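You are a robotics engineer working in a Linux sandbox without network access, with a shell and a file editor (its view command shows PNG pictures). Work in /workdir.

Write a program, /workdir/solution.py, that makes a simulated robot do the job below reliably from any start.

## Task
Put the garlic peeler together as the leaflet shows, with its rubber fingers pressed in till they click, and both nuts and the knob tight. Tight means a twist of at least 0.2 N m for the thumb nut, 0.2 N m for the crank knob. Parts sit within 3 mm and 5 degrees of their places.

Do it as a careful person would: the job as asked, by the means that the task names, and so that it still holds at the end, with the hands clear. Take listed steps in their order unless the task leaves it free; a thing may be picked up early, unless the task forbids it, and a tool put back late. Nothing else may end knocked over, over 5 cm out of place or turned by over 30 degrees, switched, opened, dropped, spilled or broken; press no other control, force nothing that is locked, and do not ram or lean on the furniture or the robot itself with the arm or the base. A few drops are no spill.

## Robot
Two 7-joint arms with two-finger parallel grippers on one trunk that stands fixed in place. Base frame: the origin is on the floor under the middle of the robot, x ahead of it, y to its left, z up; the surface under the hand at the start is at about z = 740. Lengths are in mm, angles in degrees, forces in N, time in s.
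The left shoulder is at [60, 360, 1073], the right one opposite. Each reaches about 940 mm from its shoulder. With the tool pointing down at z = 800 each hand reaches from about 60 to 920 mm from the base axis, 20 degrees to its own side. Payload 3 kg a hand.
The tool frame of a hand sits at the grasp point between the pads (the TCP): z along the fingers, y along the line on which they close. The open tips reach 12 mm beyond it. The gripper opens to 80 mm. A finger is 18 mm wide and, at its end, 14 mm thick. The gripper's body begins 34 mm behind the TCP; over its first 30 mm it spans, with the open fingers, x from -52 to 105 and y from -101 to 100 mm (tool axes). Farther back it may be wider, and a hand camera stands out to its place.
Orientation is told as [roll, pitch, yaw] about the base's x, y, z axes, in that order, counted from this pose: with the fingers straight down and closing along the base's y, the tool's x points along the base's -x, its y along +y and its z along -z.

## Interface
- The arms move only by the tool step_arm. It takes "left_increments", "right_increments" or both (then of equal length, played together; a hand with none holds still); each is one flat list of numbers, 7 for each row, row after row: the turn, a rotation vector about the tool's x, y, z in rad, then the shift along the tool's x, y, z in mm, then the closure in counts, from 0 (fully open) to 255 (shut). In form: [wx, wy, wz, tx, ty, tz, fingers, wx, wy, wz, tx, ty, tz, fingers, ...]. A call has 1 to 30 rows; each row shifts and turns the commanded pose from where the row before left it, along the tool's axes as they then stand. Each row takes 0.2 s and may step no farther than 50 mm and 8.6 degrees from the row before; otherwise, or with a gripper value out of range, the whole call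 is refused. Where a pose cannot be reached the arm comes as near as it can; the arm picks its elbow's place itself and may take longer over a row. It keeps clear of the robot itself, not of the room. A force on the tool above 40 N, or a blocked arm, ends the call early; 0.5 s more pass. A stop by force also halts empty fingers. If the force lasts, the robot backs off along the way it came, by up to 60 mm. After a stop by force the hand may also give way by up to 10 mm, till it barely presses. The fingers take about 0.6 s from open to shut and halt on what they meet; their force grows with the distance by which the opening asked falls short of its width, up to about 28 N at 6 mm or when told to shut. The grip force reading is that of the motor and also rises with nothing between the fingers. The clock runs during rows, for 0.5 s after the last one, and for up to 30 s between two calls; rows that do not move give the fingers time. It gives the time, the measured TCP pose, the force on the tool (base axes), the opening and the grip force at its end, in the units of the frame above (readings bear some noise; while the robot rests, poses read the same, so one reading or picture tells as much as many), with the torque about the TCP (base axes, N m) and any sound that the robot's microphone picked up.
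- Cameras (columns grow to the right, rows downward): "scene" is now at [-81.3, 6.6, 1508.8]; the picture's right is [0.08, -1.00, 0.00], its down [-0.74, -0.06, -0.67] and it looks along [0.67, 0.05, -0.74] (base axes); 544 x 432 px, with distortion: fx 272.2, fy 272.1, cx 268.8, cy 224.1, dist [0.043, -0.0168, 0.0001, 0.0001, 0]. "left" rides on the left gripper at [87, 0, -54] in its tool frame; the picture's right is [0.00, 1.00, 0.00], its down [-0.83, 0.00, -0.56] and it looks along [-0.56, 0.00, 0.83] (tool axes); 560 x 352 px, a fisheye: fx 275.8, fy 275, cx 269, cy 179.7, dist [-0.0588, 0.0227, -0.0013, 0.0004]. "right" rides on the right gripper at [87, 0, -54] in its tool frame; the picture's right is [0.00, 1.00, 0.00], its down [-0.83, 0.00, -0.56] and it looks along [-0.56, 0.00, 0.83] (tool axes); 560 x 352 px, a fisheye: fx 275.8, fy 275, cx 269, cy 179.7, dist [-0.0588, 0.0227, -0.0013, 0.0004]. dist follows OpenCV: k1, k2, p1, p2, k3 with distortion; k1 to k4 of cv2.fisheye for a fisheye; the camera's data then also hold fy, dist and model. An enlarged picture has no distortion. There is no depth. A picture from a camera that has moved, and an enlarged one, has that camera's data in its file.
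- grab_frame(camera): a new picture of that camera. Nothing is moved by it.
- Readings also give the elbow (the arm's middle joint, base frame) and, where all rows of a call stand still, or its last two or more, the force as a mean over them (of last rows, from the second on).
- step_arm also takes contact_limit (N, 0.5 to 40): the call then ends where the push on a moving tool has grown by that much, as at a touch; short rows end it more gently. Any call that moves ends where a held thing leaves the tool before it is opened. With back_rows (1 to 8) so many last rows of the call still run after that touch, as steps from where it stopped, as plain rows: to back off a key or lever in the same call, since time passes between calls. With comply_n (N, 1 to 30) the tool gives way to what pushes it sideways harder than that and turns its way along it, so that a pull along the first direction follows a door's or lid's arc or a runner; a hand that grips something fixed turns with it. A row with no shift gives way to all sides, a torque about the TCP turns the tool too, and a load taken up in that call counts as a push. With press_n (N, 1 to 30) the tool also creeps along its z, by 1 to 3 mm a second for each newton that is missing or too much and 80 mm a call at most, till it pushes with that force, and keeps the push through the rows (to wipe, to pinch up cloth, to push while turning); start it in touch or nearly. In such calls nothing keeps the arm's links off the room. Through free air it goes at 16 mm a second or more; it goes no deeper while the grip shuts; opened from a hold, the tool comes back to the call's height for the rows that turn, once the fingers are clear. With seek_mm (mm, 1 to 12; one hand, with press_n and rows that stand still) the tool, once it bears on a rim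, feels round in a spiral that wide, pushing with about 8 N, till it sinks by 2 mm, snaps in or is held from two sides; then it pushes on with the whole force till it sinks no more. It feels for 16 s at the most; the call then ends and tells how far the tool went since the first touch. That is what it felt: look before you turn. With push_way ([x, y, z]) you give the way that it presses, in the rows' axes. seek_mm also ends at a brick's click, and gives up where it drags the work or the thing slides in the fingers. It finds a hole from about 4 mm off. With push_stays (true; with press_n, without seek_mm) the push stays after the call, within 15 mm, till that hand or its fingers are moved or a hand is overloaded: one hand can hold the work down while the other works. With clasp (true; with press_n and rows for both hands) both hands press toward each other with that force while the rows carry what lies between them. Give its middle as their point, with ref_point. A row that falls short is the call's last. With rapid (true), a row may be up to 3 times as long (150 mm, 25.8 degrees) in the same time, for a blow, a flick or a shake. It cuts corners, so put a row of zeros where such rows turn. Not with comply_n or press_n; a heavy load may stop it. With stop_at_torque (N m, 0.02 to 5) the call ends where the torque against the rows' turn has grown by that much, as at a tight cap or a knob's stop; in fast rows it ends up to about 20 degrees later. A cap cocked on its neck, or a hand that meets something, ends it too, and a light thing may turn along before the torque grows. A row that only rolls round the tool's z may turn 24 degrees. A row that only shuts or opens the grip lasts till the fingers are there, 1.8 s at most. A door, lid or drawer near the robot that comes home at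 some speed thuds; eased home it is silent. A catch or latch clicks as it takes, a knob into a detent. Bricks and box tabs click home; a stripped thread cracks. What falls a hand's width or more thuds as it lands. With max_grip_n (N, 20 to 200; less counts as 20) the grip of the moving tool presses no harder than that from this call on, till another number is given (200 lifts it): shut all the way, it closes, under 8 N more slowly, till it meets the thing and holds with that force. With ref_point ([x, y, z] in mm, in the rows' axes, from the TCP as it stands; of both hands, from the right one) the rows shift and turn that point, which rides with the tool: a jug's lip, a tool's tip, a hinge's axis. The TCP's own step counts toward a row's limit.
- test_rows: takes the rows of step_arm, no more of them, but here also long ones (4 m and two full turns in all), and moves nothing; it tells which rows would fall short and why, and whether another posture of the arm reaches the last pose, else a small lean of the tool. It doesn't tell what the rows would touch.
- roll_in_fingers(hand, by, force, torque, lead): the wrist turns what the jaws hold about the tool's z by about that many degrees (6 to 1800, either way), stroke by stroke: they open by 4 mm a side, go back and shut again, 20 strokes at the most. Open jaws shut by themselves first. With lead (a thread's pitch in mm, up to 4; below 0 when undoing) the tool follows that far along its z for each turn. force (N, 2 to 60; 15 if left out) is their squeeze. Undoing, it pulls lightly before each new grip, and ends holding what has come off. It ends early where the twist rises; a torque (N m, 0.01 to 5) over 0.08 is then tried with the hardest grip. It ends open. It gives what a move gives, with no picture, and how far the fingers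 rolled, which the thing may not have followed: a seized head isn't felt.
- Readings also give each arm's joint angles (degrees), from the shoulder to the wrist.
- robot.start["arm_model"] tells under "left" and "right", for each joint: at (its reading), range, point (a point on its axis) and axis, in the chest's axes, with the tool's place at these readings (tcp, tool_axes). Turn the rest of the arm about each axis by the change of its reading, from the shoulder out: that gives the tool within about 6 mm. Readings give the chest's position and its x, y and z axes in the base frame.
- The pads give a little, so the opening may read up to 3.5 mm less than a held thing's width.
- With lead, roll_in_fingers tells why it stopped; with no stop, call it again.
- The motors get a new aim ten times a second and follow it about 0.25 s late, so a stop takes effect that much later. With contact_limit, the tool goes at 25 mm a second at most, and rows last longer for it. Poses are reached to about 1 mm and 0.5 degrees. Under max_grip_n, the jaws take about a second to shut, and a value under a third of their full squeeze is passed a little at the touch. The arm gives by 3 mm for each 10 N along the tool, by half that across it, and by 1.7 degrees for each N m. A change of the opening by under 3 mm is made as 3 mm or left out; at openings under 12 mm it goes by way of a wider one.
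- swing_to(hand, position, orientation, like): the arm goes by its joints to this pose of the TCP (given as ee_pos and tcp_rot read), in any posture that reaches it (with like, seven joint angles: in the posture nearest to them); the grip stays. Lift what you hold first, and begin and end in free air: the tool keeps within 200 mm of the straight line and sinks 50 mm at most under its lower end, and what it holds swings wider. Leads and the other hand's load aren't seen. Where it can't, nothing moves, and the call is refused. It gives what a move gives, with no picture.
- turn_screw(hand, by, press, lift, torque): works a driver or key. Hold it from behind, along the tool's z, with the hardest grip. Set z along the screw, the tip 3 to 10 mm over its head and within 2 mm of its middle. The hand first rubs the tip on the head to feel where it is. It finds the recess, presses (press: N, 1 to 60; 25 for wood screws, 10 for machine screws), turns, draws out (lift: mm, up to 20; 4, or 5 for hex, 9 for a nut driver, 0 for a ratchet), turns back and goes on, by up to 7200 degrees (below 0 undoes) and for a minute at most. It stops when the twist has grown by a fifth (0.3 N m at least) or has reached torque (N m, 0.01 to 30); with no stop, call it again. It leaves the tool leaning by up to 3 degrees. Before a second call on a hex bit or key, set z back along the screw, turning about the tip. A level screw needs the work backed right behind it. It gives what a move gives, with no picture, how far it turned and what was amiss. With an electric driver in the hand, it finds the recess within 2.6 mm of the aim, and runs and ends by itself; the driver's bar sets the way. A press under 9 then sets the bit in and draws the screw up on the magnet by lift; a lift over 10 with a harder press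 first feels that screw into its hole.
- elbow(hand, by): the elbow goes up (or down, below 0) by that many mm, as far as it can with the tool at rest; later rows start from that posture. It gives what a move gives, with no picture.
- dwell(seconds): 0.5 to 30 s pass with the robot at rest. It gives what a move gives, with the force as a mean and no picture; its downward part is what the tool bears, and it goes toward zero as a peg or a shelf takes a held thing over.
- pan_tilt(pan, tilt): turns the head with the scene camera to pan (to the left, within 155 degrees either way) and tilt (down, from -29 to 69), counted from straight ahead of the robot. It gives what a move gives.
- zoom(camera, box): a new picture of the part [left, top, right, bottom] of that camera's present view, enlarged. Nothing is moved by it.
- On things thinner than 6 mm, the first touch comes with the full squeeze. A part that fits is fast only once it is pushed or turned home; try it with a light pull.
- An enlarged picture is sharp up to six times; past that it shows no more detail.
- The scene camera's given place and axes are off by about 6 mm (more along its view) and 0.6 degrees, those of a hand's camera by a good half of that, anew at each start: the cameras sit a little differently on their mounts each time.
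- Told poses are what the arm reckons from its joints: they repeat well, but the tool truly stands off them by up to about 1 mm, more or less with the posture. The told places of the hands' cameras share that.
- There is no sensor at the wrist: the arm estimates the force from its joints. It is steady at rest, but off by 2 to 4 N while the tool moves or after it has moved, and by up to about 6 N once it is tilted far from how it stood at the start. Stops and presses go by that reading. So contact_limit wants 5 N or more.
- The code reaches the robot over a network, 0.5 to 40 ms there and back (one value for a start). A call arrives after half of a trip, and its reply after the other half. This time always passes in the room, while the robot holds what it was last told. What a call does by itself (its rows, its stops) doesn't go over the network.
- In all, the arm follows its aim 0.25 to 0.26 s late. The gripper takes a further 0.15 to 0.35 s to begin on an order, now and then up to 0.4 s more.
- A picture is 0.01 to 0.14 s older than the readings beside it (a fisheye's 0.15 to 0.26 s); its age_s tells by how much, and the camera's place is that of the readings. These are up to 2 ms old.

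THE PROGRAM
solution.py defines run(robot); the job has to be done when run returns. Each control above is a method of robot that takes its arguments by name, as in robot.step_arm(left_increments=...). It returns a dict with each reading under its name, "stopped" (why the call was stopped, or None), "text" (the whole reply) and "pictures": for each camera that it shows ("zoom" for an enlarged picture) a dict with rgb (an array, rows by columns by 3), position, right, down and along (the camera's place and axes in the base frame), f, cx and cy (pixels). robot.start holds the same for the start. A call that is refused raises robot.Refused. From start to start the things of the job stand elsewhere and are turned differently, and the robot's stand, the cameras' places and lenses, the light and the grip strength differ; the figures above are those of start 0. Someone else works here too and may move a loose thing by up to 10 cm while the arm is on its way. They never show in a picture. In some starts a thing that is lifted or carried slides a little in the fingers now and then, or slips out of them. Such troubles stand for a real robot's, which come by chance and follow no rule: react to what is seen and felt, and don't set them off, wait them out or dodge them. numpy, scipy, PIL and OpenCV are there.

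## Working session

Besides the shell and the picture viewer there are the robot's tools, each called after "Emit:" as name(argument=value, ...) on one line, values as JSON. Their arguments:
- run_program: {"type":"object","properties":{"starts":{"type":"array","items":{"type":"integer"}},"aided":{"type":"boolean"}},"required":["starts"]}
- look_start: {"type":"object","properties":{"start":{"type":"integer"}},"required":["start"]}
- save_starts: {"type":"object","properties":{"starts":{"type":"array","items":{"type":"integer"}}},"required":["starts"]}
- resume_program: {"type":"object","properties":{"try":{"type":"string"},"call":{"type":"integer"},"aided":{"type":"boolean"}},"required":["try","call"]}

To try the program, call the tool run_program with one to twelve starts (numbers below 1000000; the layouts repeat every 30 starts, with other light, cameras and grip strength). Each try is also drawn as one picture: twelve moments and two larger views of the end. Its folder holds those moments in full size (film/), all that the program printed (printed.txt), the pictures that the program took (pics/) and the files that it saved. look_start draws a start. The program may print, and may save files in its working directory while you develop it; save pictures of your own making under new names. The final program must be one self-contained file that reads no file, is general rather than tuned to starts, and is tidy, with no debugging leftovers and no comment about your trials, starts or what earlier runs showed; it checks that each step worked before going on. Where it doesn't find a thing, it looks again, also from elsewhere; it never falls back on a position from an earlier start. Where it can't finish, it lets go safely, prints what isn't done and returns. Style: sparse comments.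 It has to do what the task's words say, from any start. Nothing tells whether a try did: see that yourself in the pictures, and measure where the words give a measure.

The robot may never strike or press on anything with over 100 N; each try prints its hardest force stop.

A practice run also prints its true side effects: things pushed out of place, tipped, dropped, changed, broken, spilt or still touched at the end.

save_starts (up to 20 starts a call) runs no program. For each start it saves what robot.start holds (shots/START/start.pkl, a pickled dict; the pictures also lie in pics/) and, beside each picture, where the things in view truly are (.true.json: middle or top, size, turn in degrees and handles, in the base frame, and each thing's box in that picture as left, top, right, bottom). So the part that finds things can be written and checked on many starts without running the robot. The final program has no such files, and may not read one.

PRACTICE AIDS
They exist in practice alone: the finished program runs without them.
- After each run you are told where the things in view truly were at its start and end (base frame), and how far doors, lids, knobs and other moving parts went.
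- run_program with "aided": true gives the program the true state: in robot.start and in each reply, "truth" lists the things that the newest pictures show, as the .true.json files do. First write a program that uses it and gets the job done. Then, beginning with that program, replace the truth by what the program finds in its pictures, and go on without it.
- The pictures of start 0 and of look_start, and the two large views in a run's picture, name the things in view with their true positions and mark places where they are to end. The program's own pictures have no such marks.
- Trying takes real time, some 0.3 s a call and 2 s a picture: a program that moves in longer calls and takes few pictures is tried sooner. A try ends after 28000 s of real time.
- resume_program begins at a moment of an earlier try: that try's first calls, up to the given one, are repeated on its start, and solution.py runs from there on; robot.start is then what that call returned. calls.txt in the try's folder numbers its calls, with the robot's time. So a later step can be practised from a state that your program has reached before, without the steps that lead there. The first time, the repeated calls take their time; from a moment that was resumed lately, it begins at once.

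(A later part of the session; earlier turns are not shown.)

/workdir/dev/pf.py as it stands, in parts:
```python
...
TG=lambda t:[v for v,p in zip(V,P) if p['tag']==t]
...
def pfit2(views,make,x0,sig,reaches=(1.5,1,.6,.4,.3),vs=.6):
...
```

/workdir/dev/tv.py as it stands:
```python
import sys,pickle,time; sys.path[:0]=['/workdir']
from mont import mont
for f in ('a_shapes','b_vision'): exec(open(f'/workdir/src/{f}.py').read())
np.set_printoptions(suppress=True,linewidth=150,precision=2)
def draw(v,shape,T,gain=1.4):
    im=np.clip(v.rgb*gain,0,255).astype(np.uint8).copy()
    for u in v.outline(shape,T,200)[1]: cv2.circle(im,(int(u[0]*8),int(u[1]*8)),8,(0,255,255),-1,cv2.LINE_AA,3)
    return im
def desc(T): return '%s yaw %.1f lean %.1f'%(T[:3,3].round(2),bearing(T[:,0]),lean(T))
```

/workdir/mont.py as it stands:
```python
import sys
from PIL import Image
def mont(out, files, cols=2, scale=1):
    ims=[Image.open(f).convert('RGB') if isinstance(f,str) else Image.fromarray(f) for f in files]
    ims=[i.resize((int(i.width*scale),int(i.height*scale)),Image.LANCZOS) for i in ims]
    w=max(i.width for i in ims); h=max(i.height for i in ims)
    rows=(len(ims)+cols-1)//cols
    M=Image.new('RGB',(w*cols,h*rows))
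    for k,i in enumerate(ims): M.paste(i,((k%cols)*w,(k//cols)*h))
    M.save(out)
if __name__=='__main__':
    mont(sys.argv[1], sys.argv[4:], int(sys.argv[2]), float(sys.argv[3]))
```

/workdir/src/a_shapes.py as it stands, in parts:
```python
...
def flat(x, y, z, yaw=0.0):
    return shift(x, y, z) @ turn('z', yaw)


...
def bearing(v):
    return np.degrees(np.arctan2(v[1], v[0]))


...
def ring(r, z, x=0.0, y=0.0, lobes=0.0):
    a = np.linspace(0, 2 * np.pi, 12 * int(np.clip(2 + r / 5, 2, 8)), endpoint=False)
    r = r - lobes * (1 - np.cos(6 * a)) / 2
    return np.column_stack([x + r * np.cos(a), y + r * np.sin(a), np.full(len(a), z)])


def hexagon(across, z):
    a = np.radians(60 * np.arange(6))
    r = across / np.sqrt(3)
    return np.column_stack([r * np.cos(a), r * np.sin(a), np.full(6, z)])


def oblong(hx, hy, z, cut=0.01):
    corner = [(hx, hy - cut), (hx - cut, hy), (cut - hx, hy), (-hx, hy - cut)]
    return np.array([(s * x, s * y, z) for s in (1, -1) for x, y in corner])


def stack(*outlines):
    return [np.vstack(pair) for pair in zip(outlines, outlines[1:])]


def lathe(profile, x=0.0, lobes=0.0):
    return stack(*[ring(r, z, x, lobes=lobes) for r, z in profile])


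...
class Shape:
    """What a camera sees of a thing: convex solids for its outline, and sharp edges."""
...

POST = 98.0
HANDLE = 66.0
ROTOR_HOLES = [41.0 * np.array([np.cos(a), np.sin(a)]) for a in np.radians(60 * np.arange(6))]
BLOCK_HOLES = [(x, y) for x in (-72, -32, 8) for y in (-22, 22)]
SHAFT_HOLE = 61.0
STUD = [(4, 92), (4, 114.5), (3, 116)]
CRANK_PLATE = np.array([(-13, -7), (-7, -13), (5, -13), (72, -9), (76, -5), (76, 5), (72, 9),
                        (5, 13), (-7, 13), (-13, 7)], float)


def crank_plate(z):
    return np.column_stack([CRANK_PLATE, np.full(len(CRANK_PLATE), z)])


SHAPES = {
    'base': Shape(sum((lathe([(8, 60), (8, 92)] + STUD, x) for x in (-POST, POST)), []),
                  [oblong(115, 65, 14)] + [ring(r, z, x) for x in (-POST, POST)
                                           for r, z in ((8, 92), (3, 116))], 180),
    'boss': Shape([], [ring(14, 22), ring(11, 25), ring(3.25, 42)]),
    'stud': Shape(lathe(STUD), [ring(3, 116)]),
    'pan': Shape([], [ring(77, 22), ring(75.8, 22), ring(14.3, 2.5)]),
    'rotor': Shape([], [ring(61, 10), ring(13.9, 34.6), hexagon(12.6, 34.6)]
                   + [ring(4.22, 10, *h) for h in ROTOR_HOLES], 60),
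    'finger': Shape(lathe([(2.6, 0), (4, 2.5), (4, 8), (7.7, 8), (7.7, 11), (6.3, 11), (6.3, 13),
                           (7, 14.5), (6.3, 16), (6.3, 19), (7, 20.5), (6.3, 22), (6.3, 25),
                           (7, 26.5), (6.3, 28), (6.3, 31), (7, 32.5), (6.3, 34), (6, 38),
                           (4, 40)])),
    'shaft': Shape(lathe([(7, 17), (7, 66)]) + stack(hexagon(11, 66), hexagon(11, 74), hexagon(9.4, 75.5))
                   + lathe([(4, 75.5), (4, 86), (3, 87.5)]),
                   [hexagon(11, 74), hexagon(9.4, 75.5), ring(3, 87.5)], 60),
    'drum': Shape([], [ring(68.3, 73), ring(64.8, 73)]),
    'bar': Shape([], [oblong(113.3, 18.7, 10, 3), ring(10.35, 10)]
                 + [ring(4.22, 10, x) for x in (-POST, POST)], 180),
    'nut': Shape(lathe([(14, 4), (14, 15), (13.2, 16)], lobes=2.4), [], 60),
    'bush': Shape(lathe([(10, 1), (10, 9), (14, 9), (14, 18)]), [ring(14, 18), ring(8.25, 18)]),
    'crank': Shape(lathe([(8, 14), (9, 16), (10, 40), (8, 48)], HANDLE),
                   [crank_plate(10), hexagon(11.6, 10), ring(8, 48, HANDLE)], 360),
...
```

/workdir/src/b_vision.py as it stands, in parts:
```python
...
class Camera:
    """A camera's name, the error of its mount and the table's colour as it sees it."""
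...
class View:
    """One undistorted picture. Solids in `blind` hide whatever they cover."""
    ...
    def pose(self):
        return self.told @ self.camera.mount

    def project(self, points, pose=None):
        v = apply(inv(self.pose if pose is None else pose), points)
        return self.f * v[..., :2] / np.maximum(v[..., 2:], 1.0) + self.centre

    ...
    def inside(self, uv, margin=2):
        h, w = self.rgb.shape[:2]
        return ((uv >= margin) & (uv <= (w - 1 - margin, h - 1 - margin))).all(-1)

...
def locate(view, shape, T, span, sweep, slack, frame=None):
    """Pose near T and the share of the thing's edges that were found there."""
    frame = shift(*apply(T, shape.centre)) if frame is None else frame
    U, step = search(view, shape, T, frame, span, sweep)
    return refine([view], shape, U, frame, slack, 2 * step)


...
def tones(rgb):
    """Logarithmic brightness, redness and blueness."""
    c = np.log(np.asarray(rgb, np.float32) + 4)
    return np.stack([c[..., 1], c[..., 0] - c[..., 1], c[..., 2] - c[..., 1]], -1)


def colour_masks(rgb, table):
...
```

View /workdir/v/a.png

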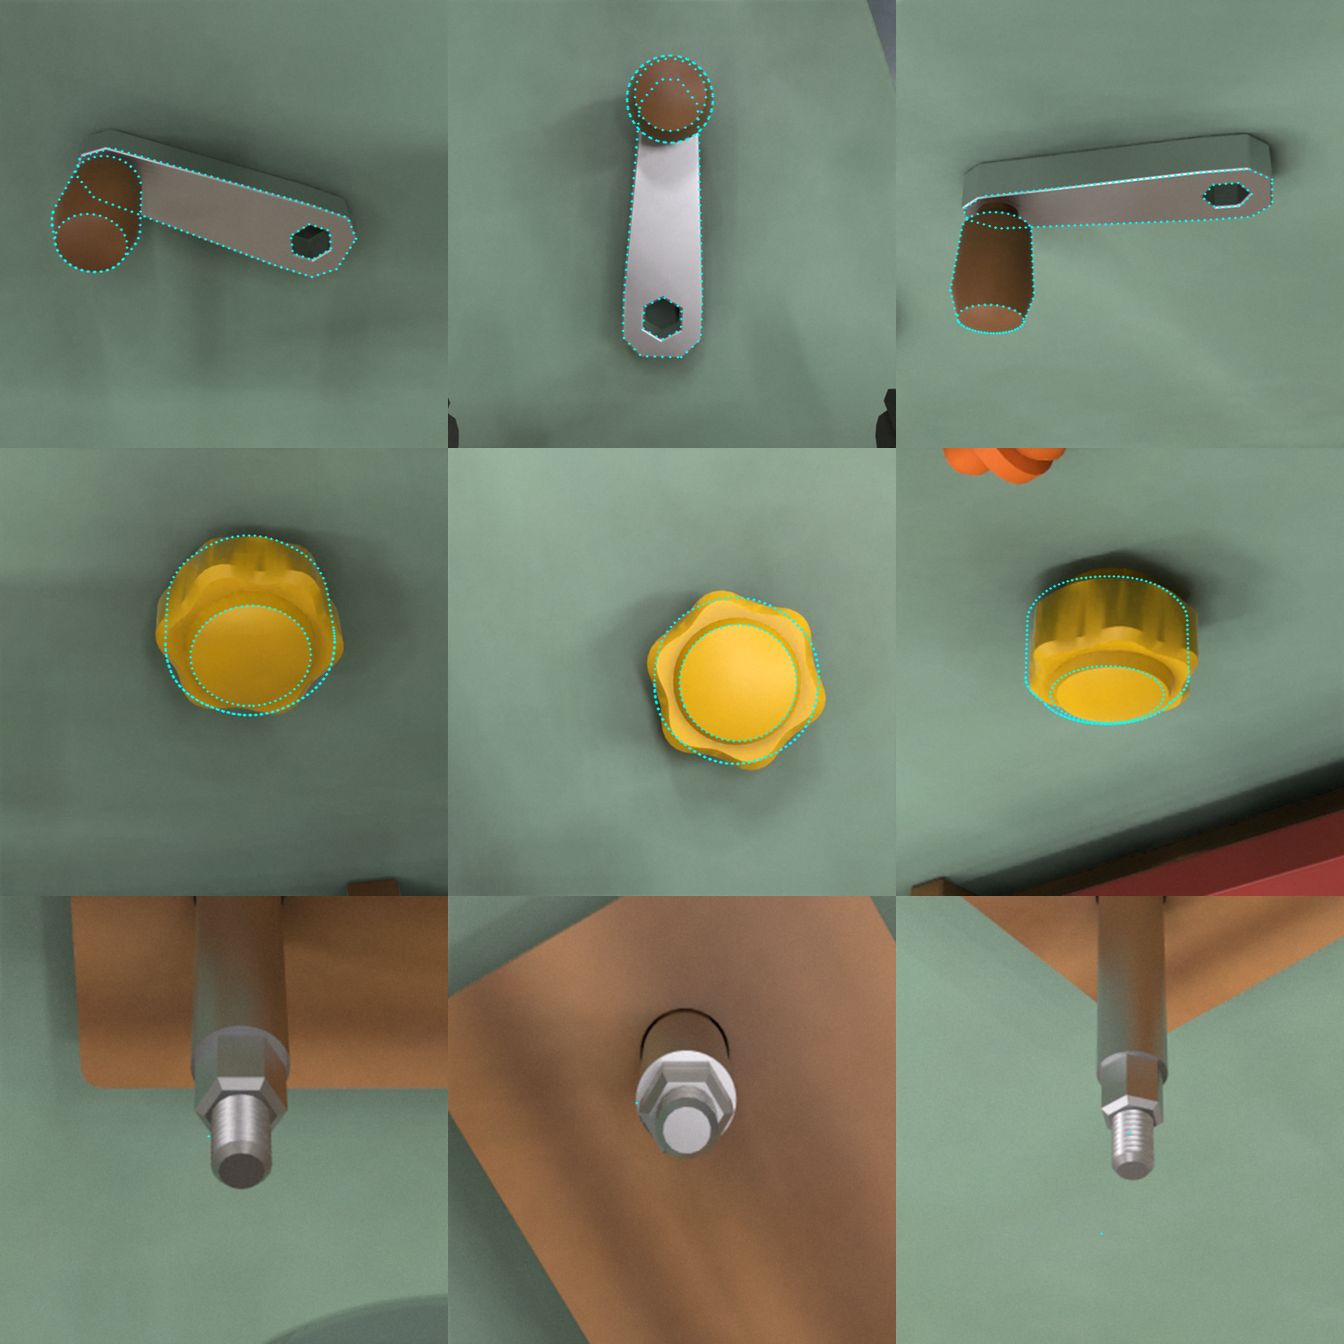

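```bash
cd /workdir && cat > /tmp/m3.py <<'E'
exec(open('/workdir/dev/pf.py').read())
ims=[]
def knob(x):
    return Shape(lathe([(x[4],x[5]),(x[4],x[6]),(x[4]-1,x[6]+1)],lobes=x[3])+lathe([(x[7],x[6]),(x[7],x[10]),(x[8],x[9])]),[ring(x[8],x[9])]),flat(x[0],x[1],740,x[2])
x0=[485.05,50.2,0,2.4,14.3,4,16,10.5,9,19.5,18.7]
U,s=locate(TG('knob')[1],knob(x0)[0],flat(485,50,740),3,30,[9,9,1,.01,.01,20]); x0[2]=bearing(U[:,0]); print(desc(U),s)
ims+=pfit2(TG('knob'),knob,x0,[1,1,3,.5,1,1,1,1,1,1,1])
def shaft(x):
    return Shape(lathe([(7,17),(7,x[4])]) + stack(hexagon(x[5],x[4]), hexagon(x[5], x[6]), hexagon(x[7], x[8]))
                   + lathe([(4, x[8]), (4, x[10]), (x[9], 87.5)]),
                   [hexagon(x[7], x[8]), ring(x[9], 87.5)]),flat(x[0],x[1],746+x[3],x[2])
ims+=pfit2(TG('shafttop'),shaft,[489.6,-247,-30,2,64,11.9,74,9.6,75.5,3,86.2],[2,2,3,2,2,1,1,1,1,1,1])
def nut(x):
    return Shape(lathe([(x[4],x[5]),(x[4],x[6]),(x[4]-.8,x[6]+1)],lobes=x[3]),[]),flat(x[0],x[1],740,x[2])
ims+=pfit2(TG('nut'),nut,[413,-39,113-60,2.4,14,4,15],[1,1,3,.5,1,1,1])
mont('v/a.png',ims,3,.8)
E
time python /tmp/m3.py
```

```text
[485.11  49.7  741.15] yaw 23.7 lean 0.0 0.56957928802589
[485.27  50.42  24.05   3.    14.49   5.35  15.55  10.41   9.05  19.36  18.67] | [-0.4 -0.2 -0.4 -0.2 -0.6  0.1  0.7  0.9 -0.2] med mm 0.055
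[ 490.13 -246.2   -31.32    2.24   64.15   11.58   73.73    9.46   75.15    2.97   86.03] | [-0.   0.2  0.1 -0.5 -0.4 -0.1  0.5  0.3  0. ] med mm 0.043
[413.54 -38.34  52.57   2.77  13.91   2.93  16.97] | [ 0.6 -0.1  0.1 -0.5  0.1 -0.1  0.1  0.2  0.3] med mm 0.125
real	0m9.179s
user	0m9.073s
sys	0m0.252s
```

View /workdir/v/a.png

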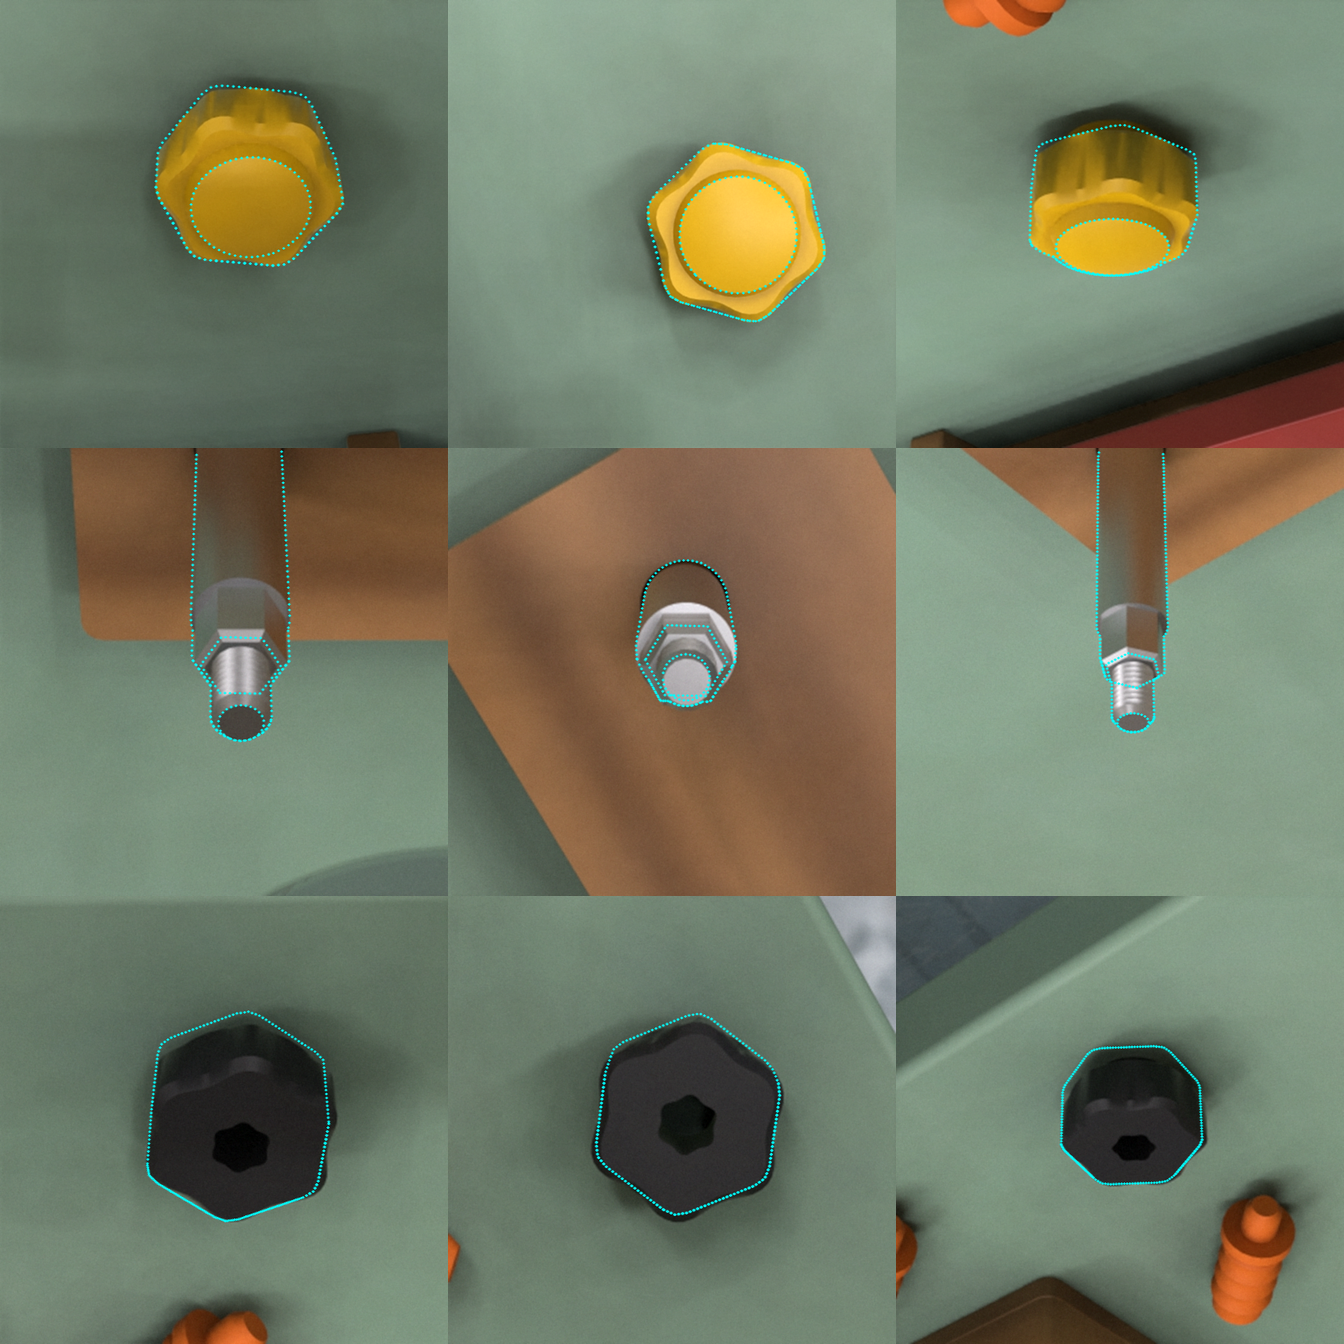

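```bash
cd /workdir && python -c "
import pickle
s=pickle.load(open('shots/0/start.pkl','rb'))
print(s.keys()); print(s['arm_model']); 
for k in s:
    if k not in('pictures','arm_model','text','truth'): print(k,s[k])
"; tail -42 runs/005_start0/printed.txt | cut -c1-120; tail -22 runs/006_start0/printed.txt | cut -c1-400
```

```text
dict_keys(['stopped', 'text', 't', 'left_ee_pos', 'left_tcp_rot', 'left_force', 'left_moment', 'left_grip_width', 'left_gripper_force', 'left_joint angles', 'left_elbow', 'right_ee_pos', 'right_tcp_rot', 'right_force', 'right_moment', 'right_grip_width', 'right_gripper_force', 'right_joint angles', 'right_elbow', 'chest position', 'chest axes', 'head pan, tilt', 'pictures', 'arm_model'])
{'left': {'at': [14.22, -11.94, 6.44, 137.13, 1.58, 54.86, 19.53], 'range': [[-164.0, 164.0], [-99.0, 99.0], [-164.0, 164.0], [6.0, 174.0], [-164.0, 164.0], [-33.0, 179.0], [-209.0, 119.0]], 'point': [[60.0, 360.0, 0.0], [60.0, 360.0, 0.0], [-3.4, 376.1, 309.2], [72.1, 347.4, 326.1], [411.6, 224.1, 171.9], [411.6, 224.1, 171.9], [494.4, 194.7, 64.7]], 'axis': [[0.0, 0.0, -1.0], [0.2457, 0.9693, 0.0], [0.2005, -0.0508, -0.9784], [0.3505, 0.9363, 0.0232], [-0.7694, 0.2737, 0.5771], [0.3356, 0.942, 0.0006], [0.0015, -0.0012, 1.0]], 'slides': [False, False, False, False, False, False, False], 'tcp': [494.2, 194.8, -35.3], 'tool_axes': [[-1.0, 0.0013, 0.0015], [0.0013, 1.0, 0.0012], [-0.0015, 0.0012, -1.0]]}, 'right': {'at': [5.89, 3.67, 4.87, 117.13, -0.37, 59.22, 10.91], 'range': [[-164.0, 164.0], [-99.0, 99.0], [-164.0, 164.0], [6.0, 174.0], [-164.0, 164.0], [-33.0, 179.0], [-209.0, 119.0]], 'point': [[60.0, -360.0, 0.0], [60.0, -360.0, 0.0], [80.1, -357.9, 315.4], [161.0, -342.5, 310.1], [526.4, -272.5, 184.5], [526.4, -272.5, 184.5], [612.9, -255.8, 77.5]],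 'axis': [[0.0, 0.0, 1.0], [-0.1026, 0.9947, 0.0], [0.0636, 0.0066, 0.998], [-0.1865, 0.9824, 0.0054], [0.8435, 0.163, -0.5117], [-0.1897, 0.9818, 0.0], [0.0001, 0.0, -1.0]], 'slides': [False, False, False, False, False, False, False], 'tcp': [612.9, -255.8, -22.5], 'tool_axes': [[-1.0, -0.0005, -0.0001], [-0.0005, 1.0, 0.0], [0.0001, 0.0, -1.0]]}}
stopped None
t 0.0
left_ee_pos [494.1, 195.0, 1037.8]
left_tcp_rot [0.1, 0.1, -0.1]
left_force [0.0, 0.0, 0.0]
left_moment [0.0, 0.0, 0.0]
left_grip_width 80.1
left_gripper_force 0.1
left_joint angles [14.2, -11.9, 6.4, 137.1, 1.6, 54.9, 19.5]
left_elbow [71.9, 347.1, 1398.9]
right_ee_pos [613.1, -255.6, 1050.5]
right_tcp_rot [0.0, 0.0, 0.1]
right_force [0.0, 0.0, 0.0]
right_moment [0.0, 0.0, 0.0]
right_grip_width 80.1
right_gripper_force 0.1
right_joint angles [5.9, 3.7, 4.9, 117.1, -0.4, 59.2, 10.9]
right_elbow [160.9, -342.1, 1383.1]
chest position [-0.1, 0.1, 1073.0]
chest axes [[1.0, 0.0004, 0.0], [-0.0004, 1.0, 0.0], [0.0, 0.0, 1.0]]
head pan, tilt [4.6, 47.8]
right go [296.5  58.7 933.7] err [-0.   0.2 -0.1] [ 0.  -0.3 -0. ] F [0.8, 0.9, 0.6] None dt 2.1 t 123.3
right go [ 550 -100  900] err [ 0.  -0.4 -0.8] [ 0.1  0.1 -0.2] F [0.7, -0.5, 2.2] None dt 1.3 t 126.0
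[ 0.  -0.   0.2] [-0.1  0.1 -0.2] [0.1, 0.1, -0.2] [0.7, -0.6, 2.3]
[ 0.  -0.2  0.1] [-0.2  0.2 -0.3] [0.1, 0.1, -0.2] [0.7, -0.6, 2.2]
[ 0.4  0.3 -0.2] [-0.6  0.  -0.1] [0.1, 0.1, -0.2] [0.6, -0.6, 2.1]
[-0.4 -0.2  0. ] [-0.2  0.2 -0.1] [0.1, 0.1, -0.2] [0.7, -0.5, 2.2]
[-0.7 -0.1 -0.4] [-0.4  0.1 -0.7] [0.1, 0.1, -0.2] [-0.2, 0.0, 1.9]
[-0.2 -0.2 -0.1] [-0.2  0.2 -0.6] [0.1, 0.1, -0.2] [-0.3, -0.1, 1.9]
[ 0.1  0.3 -0. ] [-0.3 -0.1 -0.6] [0.1, 0.1, -0.2] [-0.4, -0.1, 1.9]
[ 0.4 -0.2  0.1] [-0.7  0.1 -0.7] [0.1, 0.1, -0.2] [-0.3, 0.1, 1.9]
[ 0.3  0.  -0.2] [ 0.2  0.2 -0.5] [0.1, 0.1, -0.2] [0.2, -0.4, 2.0]
[-0.3 -0.1  0.1] [ 0.5  0.2 -0.5] [0.1, 0.1, -0.2] [0.3, -0.5, 2.1]
[-1.  -0.2 -0.2] [-0.3  0.1 -0.5] [0.1, 0.1, -0.2] [0.6, -1.1, 1.5]
[0.5 0.2 0.4] [-0.8 -0.1 -0.8] [0.1, 0.1, -0.2] [0.6, -1.0, 1.5]
[-0.7 -0.1  0.8] [-0.1  0.1 -0.8] [0.1, 0.1, -0.2] [0.6, -1.9, -0.2]
[ 1.5 -1.3  1.5] [-0.6  0.2 -0.2] [0.1, 0.1, -0.2] [0.5, -0.8, 0.1]
[1.3 0.8 0.3] [-0.2 -0.2 -0.2] [0.1, 0.1, -0.2] [-0.5, -0.9, -0.7]
[-0.3  1.5  2. ] [-0.1 -0.2 -0.1] [0.1, 0.1, -0.2] [0.4, -1.1, 0.0]
[1.8 1.3 0.4] [-0.4  0.2 -0.5] [0.1, 0.1, -0.2] [1.0, -1.8, -0.6]
[-1.2 -0.   0.7] [-0.1  0.2  0. ] [0.1, 0.1, -0.2] [0.2, -0.6, -0.4]
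[-1.3  0.4  0.4] [-0.3  0.6 -0.7] [0.1, 0.1, -0.2] [1.1, -0.3, 0.5]
[ 0.7 -1.2 -0.7] [ 0.   0.5 -0.1] [0.1, 0.1, -0.2] [0.1, 0.0, 0.1]
[-1.3 -3.5  5.2] [-0.1  0.1 -0.5] [0.1, 0.1, -0.2] [1.0, 0.8, -0.4]
[-1.5  1.  -0.8] [-0.5  0.4 -1. ] [0.1, 0.1, -0.2] [0.7, -0.2, 0.7]
[4.8 4.  1.9] [-0.1  0.4 -0.1] [0.1, 0.1, -0.2] [-1.3, -1.2, 1.0]
[-6.6  0.2  2.1] [ 0.4  0.7 -0. ] [0.1, 0.1, -0.2] [1.0, -0.2, 0.1]
[ 3.  -1.9  5.5] [-0.8  0.2 -0.1] [0.1, 0.1, -0.2] [0.6, -0.3, -0.6]
[-4.  -2.   2.8] [-0.4  0.5 -0.8] [0.1, 0.1, -0.2] [0.9, -0.3, 0.0]
[0.1 6.  0.6] [-0.5 -0.   0. ] [0.1, 0.1, -0.2] [0.0, -0.4, 1.2]
[-1.9 -1.1 -3.3] [-0.4  0.3 -0. ] [0.1, 0.1, -0.2] [1.2, 0.5, 2.0]
[-3.8  1.9  1.7] [-0.   0.6 -0.1] [0.1, 0.1, -0.2] [1.6, -0.7, 0.5]
[ 3.9 -2.3  5.1] [-0.1  0.3 -0.2] [0.1, 0.1, -0.2] [0.5, 0.8, 0.8]
[-4.3 23.6 -6.5] [-0.2  0.4 -0.2] [0.1, 0.1, -0.2] [1.3, -2.1, 1.0]
[-11.    3.7  15.5] [-0.1 -0.1 -0.3] [0.1, 0.1, -0.2] [0.3, 0.0, -0.2]
[  2.4  -8.8 -20.1] [-0.5  0.3 -0.3] [0.1, 0.1, -0.2] [0.4, 0.6, 0.3]
[-21.    7.5  14.8] [-0.  -0.2 -0.5] [0.1, 0.1, -0.2] [1.2, 0.1, 2.0]
[ -2.5 -16.1  13.1] [-0.1  0.5 -0.5] [0.1, 0.1, -0.2] [-0.3, -0.6, 0.6]
[-19.2 -10.7   9.3] [-0.2 -0.2 -0.3] [0.1, 0.1, -0.2] [0.8, 0.3, -0.7]
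[-25.    5.8  -8.7] [-0.3 -0.5 -0.4] [0.1, 0.1, -0.2] [1.1, -1.4, 1.4]
[ 1.6 -1.1  3. ] [ 0.2 -0.4 -0.2] [0.1, 0.1, -0.2] [-0.1, 0.0, 0.1]
[ 10.4 -11.4  21.3] [-0.3 -0.1 -0.3] [0.1, 0.1, -0.2] [-0.4, -0.8, -1.1]
[10.9 12.7 17.5] [-0.5 -0.1  0.1] [0.1, 0.1, -0.2] [0.7, -0.8, -0.3]
left_mean force: [0.4, -0.79, 0.59]
left_moment: [0.21, 0.01, 0.08]
left_grip_width: 28.3
left_gripper_force: 0.1
left_joint angles: [130.7, -41.5, -102.5, 147.0, 22.0, 5.7, -93.6]
left_elbow: [266.1, 476.1, 1298.0]
right_ee_pos: [469.5, 30.1, 890.0]
right_tcp_rot: [-0.1, -45.3, 90.5]
right_force: [-1.5, -0.6, 0.1]
right_mean force: [-1.22, -0.32, 0.15]
right_moment: [0.07, -0.44, 0.1]
right_grip_width: 13.3
right_gripper_force: 28.3
right_joint angles: [-39.5, 63.0, 66.7, 133.2, -66.8, 10.6, -19.8]
right_elbow: [336.9, -490.0, 1186.7]
left joints allow a turn about the tool's z of: [180.0, -250.0]
chest position: [-0.1, 0.1, 1073.0]
chest axes: [[1.0, 0.0, 0.0], [0.0, 1.0, 0.0], [0.0, 0.0, 1.0]]
head pan, tilt: [4.0, 50.1]
12.2 [0.0, -0.6, 0.3] [-0.4, -0.2, -0.3] 12.9
12.6 [0.7, -0.6, 0.3] [-1.4, -0.3, -0.1] 28.0
right go [470.   -5.4 925.4] err [-0.3  0.3  0.3] [-0.2 -0.1 -0.1] F [-0.1, -1.1, -0.4] None dt 1.4 t 44.6
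```

```bash
cd /workdir && python - <<'E'
s=open('src/a_shapes.py').read()
a=s.index('POST = 98.0')
s=s[:a]+'''POST = 98.0
HANDLE = 66.2
SHAFT_HOLE = 62.0
ROTOR_HOLES = [41.0 * np.array([np.cos(a), np.sin(a)]) for a in np.radians(60 * np.arange(6))]
BLOCK_HOLES = [(x, y) for x in (-70, -30, 10) for y in (-22, 22)]
STUD = [(4, 92), (4, 114.5), (3, 116)]
CRANK_SIDE = [(-12.7, 6.5), (-6.5, 12.6), (7, 12.6), (69, 8.8), (76, 3)]
CRANK_PLATE = np.array([(x, y, 10) for x, y in CRANK_SIDE] + [(x, -y, 10) for x, y in CRANK_SIDE[::-1]])
RIBS = [(r, z + dz) for z in (14.5, 20.5, 26.5, 32.5) for r, dz in ((6.3, -1.5), (7, 0), (6.3, 1.5))]

SHAPES = {
    'base': Shape(sum((lathe([(8, 60), (8, 92)] + STUD, x) for x in (-POST, POST)), []),
                  [oblong(115, 65, 14)] + [ring(r, z, x) for x in (-POST, POST)
                                           for r, z in ((8, 92), (3, 116))], 180),
    'boss': Shape([], [ring(14, 22), ring(11, 25), ring(3.25, 42)]),
    'stud': Shape(lathe(STUD), [ring(3, 116)]),
    'pan': Shape([], [ring(77, 22), ring(75.8, 22), ring(14.3, 2.5)]),
    'rotor': Shape([], [ring(61, 10), ring(13.9, 34.6), hexagon(12.6, 34.6)]
                   + [ring(4.22, 10, *h) for h in ROTOR_HOLES], 60),
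    'finger': Shape(lathe([(2.6, 0), (4, 2.5), (4, 8), (7.7, 8), (7.7, 11), (6.3, 11)] + RIBS
                          + [(6, 38), (4, 40)])),
    'shaft': Shape(lathe([(7, 15), (7, 64.2)])
                   + stack(hexagon(11.6, 64.2), hexagon(11.6, 73.7), hexagon(9.5, 75.2))
                   + lathe([(4, 75.2), (4, 86), (3, 87.5)]), [hexagon(9.5, 75.2), ring(3, 87.5)], 60),
    'drum': Shape([], [ring(68.3, 73), ring(64.8, 73)]),
    'bar': Shape([], [oblong(113.3, 18.7, 10, 3), ring(10.35, 10)]
                 + [ring(4.22, 10, x) for x in (-POST, POST)], 180),
    'nut': Shape(lathe([(14.1, 3), (14.1, 15), (13.3, 16)], lobes=2.6), [], 60),
    'bush': Shape(lathe([(10, 1), (10, 9), (14, 9), (14, 18)]), [ring(14, 18), ring(8.25, 18)]),
    'crank': Shape(lathe([(9.9, 16), (11.5, 36.2), (9, 44.3)], HANDLE),
                   [CRANK_PLATE, hexagon(12.2, 10), ring(9, 44.3, HANDLE)], 360),
    'knob': Shape(lathe([(14.4, 5), (14.4, 15.5), (13.4, 16.5)], lobes=2.8)
                  + lathe([(10.4, 15.5), (10.4, 18.7), (9, 19.4)]), [ring(9, 19.4)], 60),
    'block': Shape([], [oblong(90, 40, 20, 2.5)] + [ring(4.4, 20, *h) for h in BLOCK_HOLES], 360),
}
'''
open('src/a_shapes.py','w').write(s)
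E
cat > /tmp/s1.py <<'E'
exec(open('/workdir/dev/tv.py').read())
def mosaic(views,z,res=1.5):
    X,Y=np.meshgrid(np.arange(1000,180,-res),np.arange(740,-660,-res),indexing='ij')
    P=np.dstack([X,Y,0*X+z]); out=np.zeros(X.shape+(3,),np.float32)
    for v in views:
        uv=v.project(P).astype(np.float32); ok=v.inside(uv)
        out[ok]=cv2.remap(v.image,uv,None,cv2.INTER_LINEAR)[ok]
    return out
COL=dict(table=(0,90,0),white=(255,255,255),grey=(130,130,130),black=(60,0,90),red=(255,0,0),orange=(255,140,0),wood=(130,80,20),yellow=(255,255,0),blue=(0,80,255))
ims=[]
for s in map(int,sys.argv[1:]):
    P=pickle.load(open(f'runs/007_start{s}/pics.pkl','rb')); cam=Camera('scene'); V=[View(p,cam) for p in P[1:]]
    m=mosaic(V,750); t=tones(m); tab=np.median(t[200:450,200:700].reshape(-1,3),0); print(s,tab)
    M=colour_masks(m,tab); o=np.zeros(m.shape,np.uint8)
    for k in M: o[M[k]]=COL[k]
    ims+=[np.clip(m*1.5,0,255).astype(np.uint8),o]
mont('v/a.png',ims,2,1)
E
python /tmp/s1.py 2 7 16
```

```text
2 [ 4.68 -0.16 -0.17]
7 [ 4.74 -0.13 -0.16]
16 [ 4.64 -0.22 -0.09]
```

View /workdir/v/a.png

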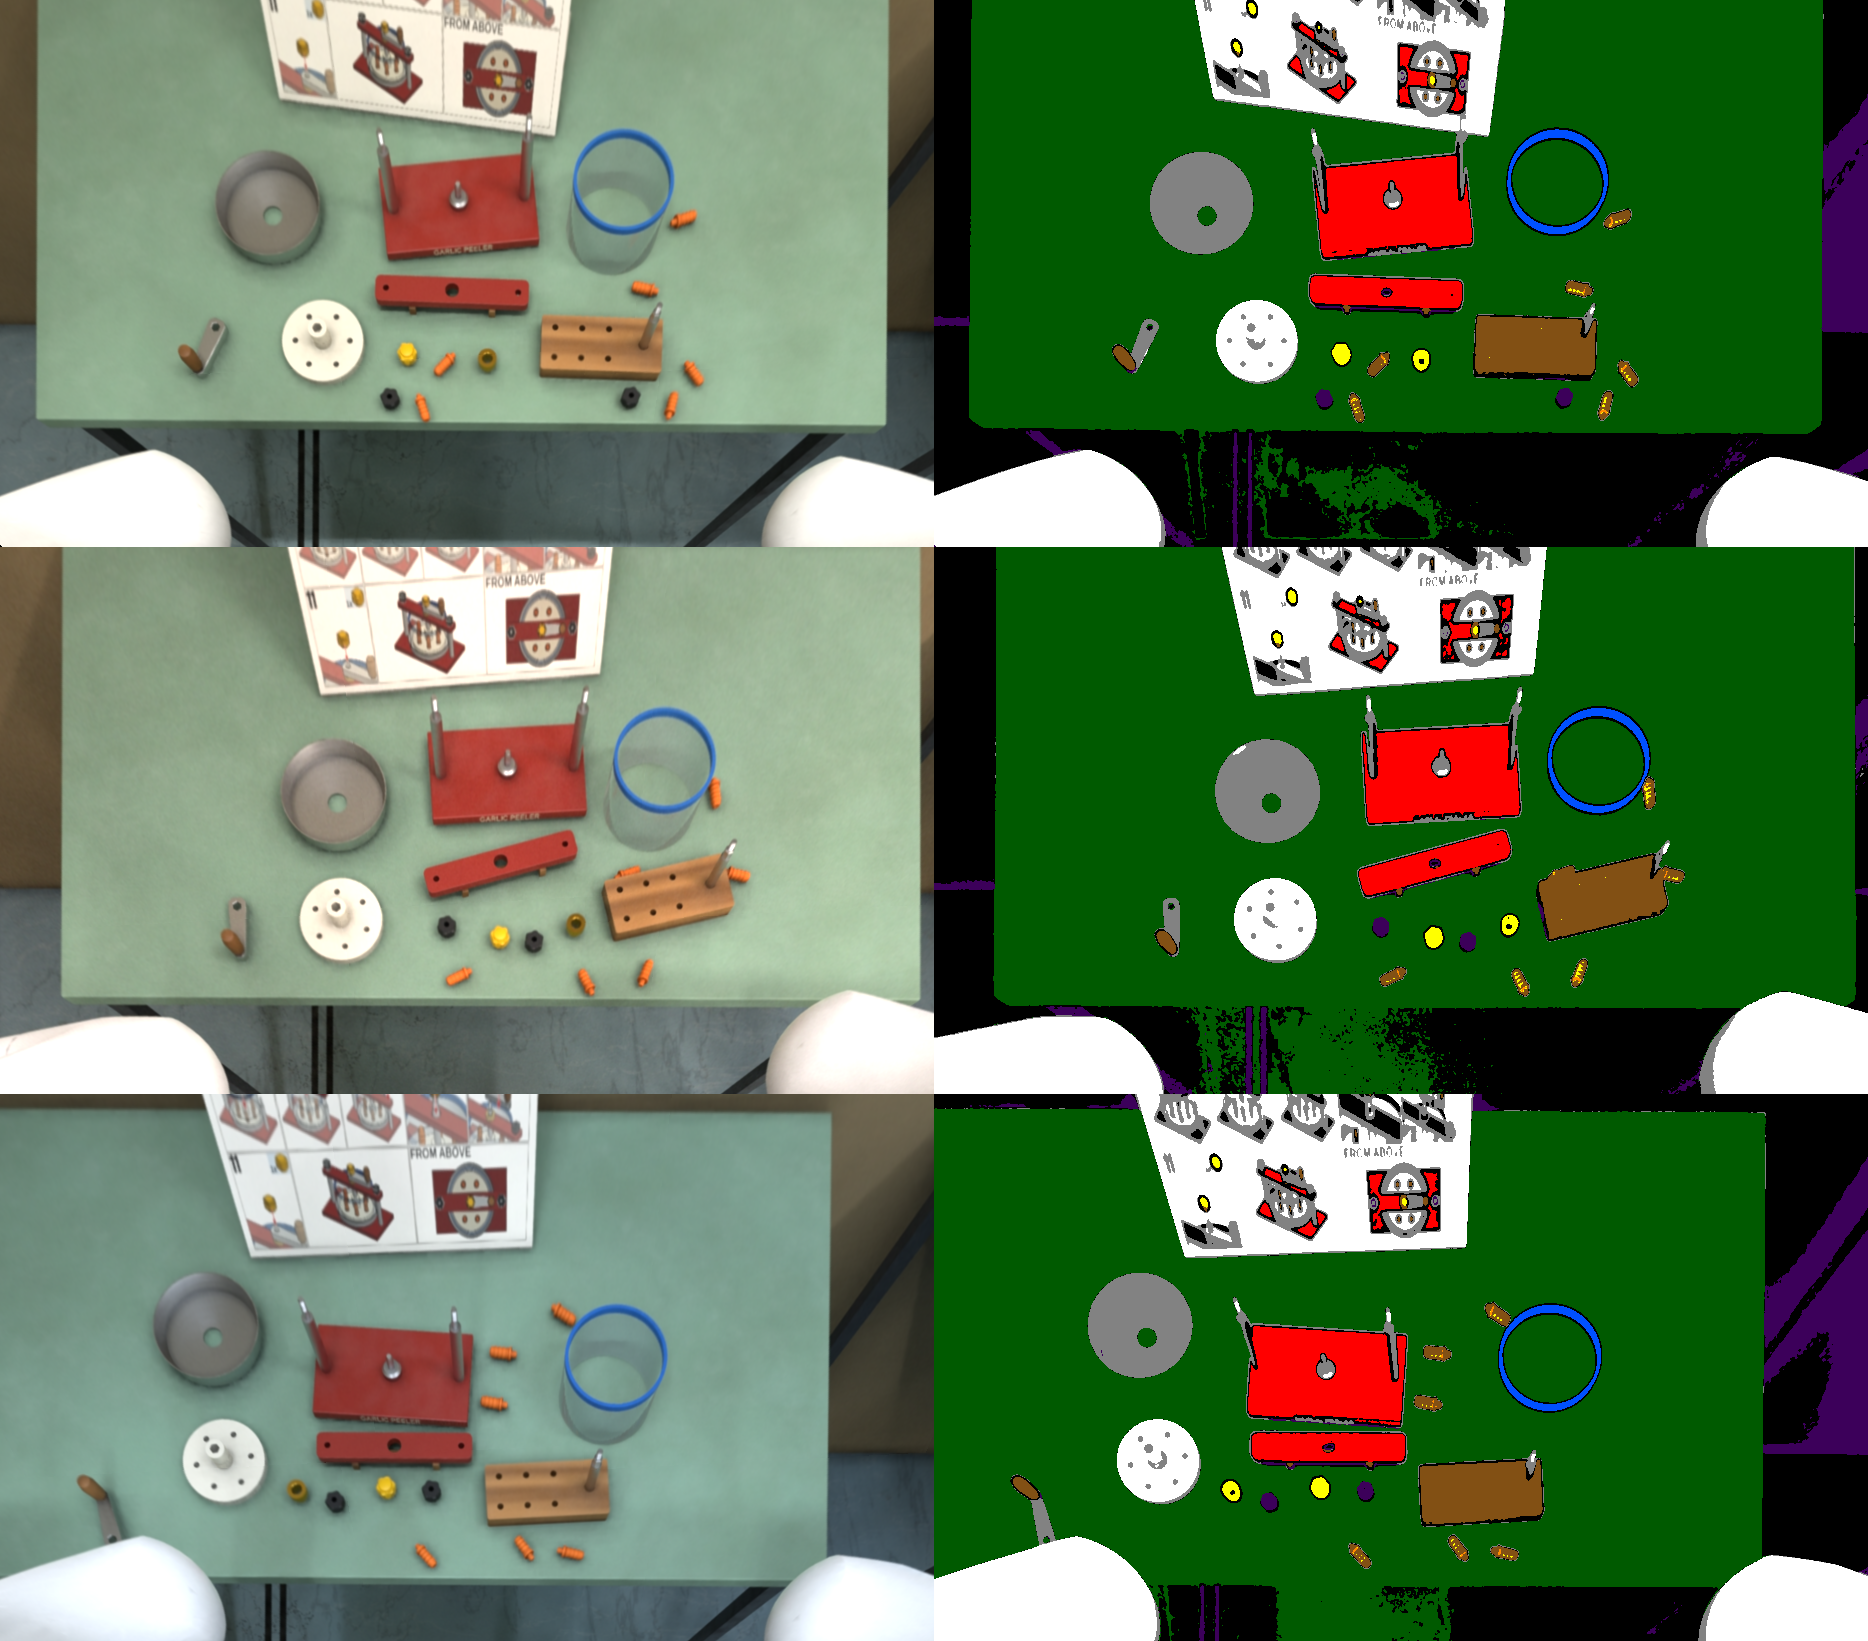

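```bash
cd /workdir && cat > /tmp/s2.py <<'E'
exec(open('/tmp/s1.py').read().split('ims=[]')[0])
import json,collections
S=collections.defaultdict(list)
for s in (0,2,3,6,7,8,13,14,15,16,17,18):
    P=pickle.load(open(f'runs/007_start{s}/pics.pkl','rb')); cam=Camera('scene'); V=[View(p,cam) for p in P[1:]]
    m=mosaic(V,750); t=tones(m); tab=np.median(t[200:450,200:700].reshape(-1,3),0); t=t-tab
    M=colour_masks(m,tab); print(s,tab,P[1]['position'])
    tr=json.load(open(f'shots/{s}/pics/000_scene.true.json'))['things']
    n,lab,st,c=cv2.connectedComponentsWithStats(cv2.erode((~M['table']).astype(np.uint8),np.ones((3,3))))
    for i in range(1,n):
        if st[i,4]<50 or st[i,4]>15000: continue
        xy=np.array([1000-1.5*c[i,1],740-1.5*c[i,0]])
        d=[norm(np.array(q['centre'][:2])+(70*(q['name']=='peeling drum'),0)-xy) for q in tr]; k=np.argmin(d)
        name=tr[k]['name'] if d[k]<(25 if st[i,4]<500 else 50) else ('knob' if M['yellow'][lab==i].mean()>.7 else 'block' if M['wood'][lab==i].mean()>.7 and st[i,4]>3000 else None)
        if name=='peeler crank':
            q=t[lab==i]; S['handle'].append(np.percentile(q[q[:,1]>.45],[10,50,90],axis=0).T.ravel()); S['plate'].append(np.percentile(q[q[:,1]<.3],[10,50,90],axis=0).T.ravel())
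        elif name: S[name].append(np.percentile(t[lab==i],[10,50,90],axis=0).T.ravel())
for k,v in S.items(): print(k.ljust(14),'min',np.min(v,0),'\n'+' '*14,'max',np.max(v,0),len(v))
E
python /tmp/s2.py
```

```text
0 [ 4.65 -0.15 -0.17] [ -83.3    4.1 1505.7]
2 [ 4.68 -0.16 -0.17] [ -83.4    4.2 1505.6]
3 [ 4.48 -0.16 -0.07] [ -83.5    4.3 1505.5]
6 [ 4.76 -0.19 -0.12] [ -83.2    4.2 1505.9]
7 [ 4.74 -0.13 -0.16] [ -83.3    4.3 1505.6]
8 [ 4.64 -0.15 -0.15] [ -83.4    4.3 1505.6]
13 [ 4.77 -0.16 -0.12] [ -83.3    4.3 1505.8]
14 [ 4.67 -0.14 -0.18] [ -83.3    4.  1505.7]
15 [ 4.72 -0.13 -0.17] [ -83.3    4.3 1505.7]
16 [ 4.64 -0.22 -0.09] [ -83.3    4.1 1505.7]
17 [ 4.98 -0.21 -0.07] [ -83.4    4.4 1505.6]
18 [ 4.64 -0.12 -0.12] [ -83.4    4.1 1505.7]
skin pan       min [-0.65 -0.42 -0.19  0.18  0.2   0.22  0.01  0.06  0.11] 
               max [-0.42 -0.14 -0.05  0.19  0.22  0.24  0.05  0.08  0.13] 12
peeling drum   min [-0.62 -0.38 -0.22 -0.57 -0.46 -0.24 -0.46  0.57  0.65] 
               max [-0.55 -0.32 -0.14 -0.52 -0.37  0.71  0.41  0.61  0.67] 8
thumb nut      min [-1.5  -1.19 -1.07  0.05  0.16  0.18  0.03  0.11  0.14] 
               max [-1.31 -0.92 -0.85  0.14  0.18  0.21  0.12  0.15  0.18] 24
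bearing bar    min [-1.18 -0.93 -0.85  0.46  1.07  1.11 -0.05  0.    0.02] 
               max [-0.97 -0.79 -0.74  0.69  1.11  1.16 -0.02  0.02  0.04] 9
block          min [-0.73 -0.31 -0.13  0.41  0.48  0.51 -0.36 -0.28 -0.22] 
               max [-0.54 -0.22 -0.04  0.44  0.5   0.54 -0.29 -0.26 -0.2 ] 12
peeler rotor   min [0.08 0.37 0.39 0.19 0.19 0.2  0.04 0.05 0.06] 
               max [0.24 0.48 0.51 0.2  0.21 0.21 0.06 0.07 0.08] 12
knob           min [-0.41  0.06  0.22  0.3   0.38  0.4  -1.64 -1.35 -0.82] 
               max [-0.    0.24  0.38  0.33  0.4   0.42 -1.37 -1.13 -0.63] 11
handle         min [-0.91 -0.72 -0.46  0.46  0.48  0.5  -0.37 -0.34 -0.28] 
               max [-0.56 -0.47 -0.33  0.47  0.5   0.52 -0.32 -0.3  -0.2 ] 11
plate          min [-0.98 -0.38 -0.32  0.13  0.2   0.21 -0.01  0.    0.03] 
               max [-0.26 -0.14 -0.08  0.19  0.24  0.27  0.05  0.06  0.08] 11
rubber finger  min [-0.99 -0.4  -0.27  0.34  0.4   0.84 -1.5  -0.87 -0.51] 
               max [-0.37 -0.06  0.31  0.64  0.85  0.9  -0.65 -0.54 -0.21] 59
brass bush     min [-1.06 -0.53 -0.45  0.22  0.38  0.43 -1.2  -1.02 -0.65] 
               max [-0.87 -0.24 -0.18  0.25  0.41  0.46 -0.91 -0.8  -0.47] 12
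peeler base    min [-1.02 -0.89 -0.71  0.56  1.06  1.14 -0.02  0.01  0.04] 
               max [-0.99 -0.87 -0.62  0.61  1.07  1.16 -0.01  0.02  0.05] 3
```

```bash
cd /workdir && cat > /tmp/s3.py <<'E'
exec(open('/tmp/s1.py').read().split('ims=[]')[0])
ims=[]
for s in (0,2,3,6,7,8,13,14,15,16,17,18):
    P=pickle.load(open(f'runs/007_start{s}/pics.pkl','rb')); p=P[0]; v=View(p,Camera('scene'))
    big=cv2.resize(p['rgb'],None,fx=4,fy=4,interpolation=cv2.INTER_CUBIC)
    t=tones(big); tab=np.median(t[700:1000,700:1500].reshape(-1,3),0); w=colour_masks(big,tab)['white'].astype(np.uint8)
    w[820:]=0; w=cv2.morphologyEx(w,cv2.MORPH_OPEN,np.ones((5,5)))
    w=cv2.morphologyEx(w,cv2.MORPH_CLOSE,np.ones((9,9)))
    n,lab,st,c=cv2.connectedComponentsWithStats(w); k=[i for i in range(1,n) if 600<c[i,0]<1600]; k=max(k,key=lambda i:st[i,4])
    h=cv2.convexHull(np.argwhere(lab==k)[:,::-1].astype(np.int32)); q=cv2.approxPolyDP(h,25,True)[:,0]
    if s in(0,8): ims.append(big[200:1100,600:1600])
    if len(q)!=4: print(s,len(q)); continue
    q=(q+.5)/4-.5; q=q[np.argsort(q[:,1])]
    u=cv2.undistortPoints(q[:,None].astype(float),np.array([[p['f'],0,p['cx']],[0,p['f'],p['cy']],[0,0,1]]),np.array(p['dist']))[:,0]
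    d=np.c_[u,np.ones(4)]@v.pose[:3,:3].T; o=v.pose[:3,3]
    F=o+d[2:]*((741-o[2])/d[2:,2:]); W=norm(F[0]-F[1])
    f=lambda z:o+d[:2]*((z-o[2])/d[:2,2:])
    zs=np.arange(850,1200); z=zs[np.argmin([abs(norm(f(z)[0]-f(z)[1])-W) for z in zs])]
    print(s,F.mean(0),W.round(),z,f(z).mean(0)-F.mean(0))
P=pickle.load(open('runs/005_start0/pics.pkl','rb'))
ims+=[np.clip(p['rgb']*1.5,0,255).astype(np.uint8) for p in P if p['tag']=='bar']
mont('v/a.png',ims,2,.7)
E
python /tmp/s3.py
```

```text
0 6
2 5
3 5
6 6
7 6
8 6
13 5
14 6
15 [887.47 163.31 741.  ] 421.0 1002 [150.87   1.94 261.  ]
16 6
17 6
18 7
```

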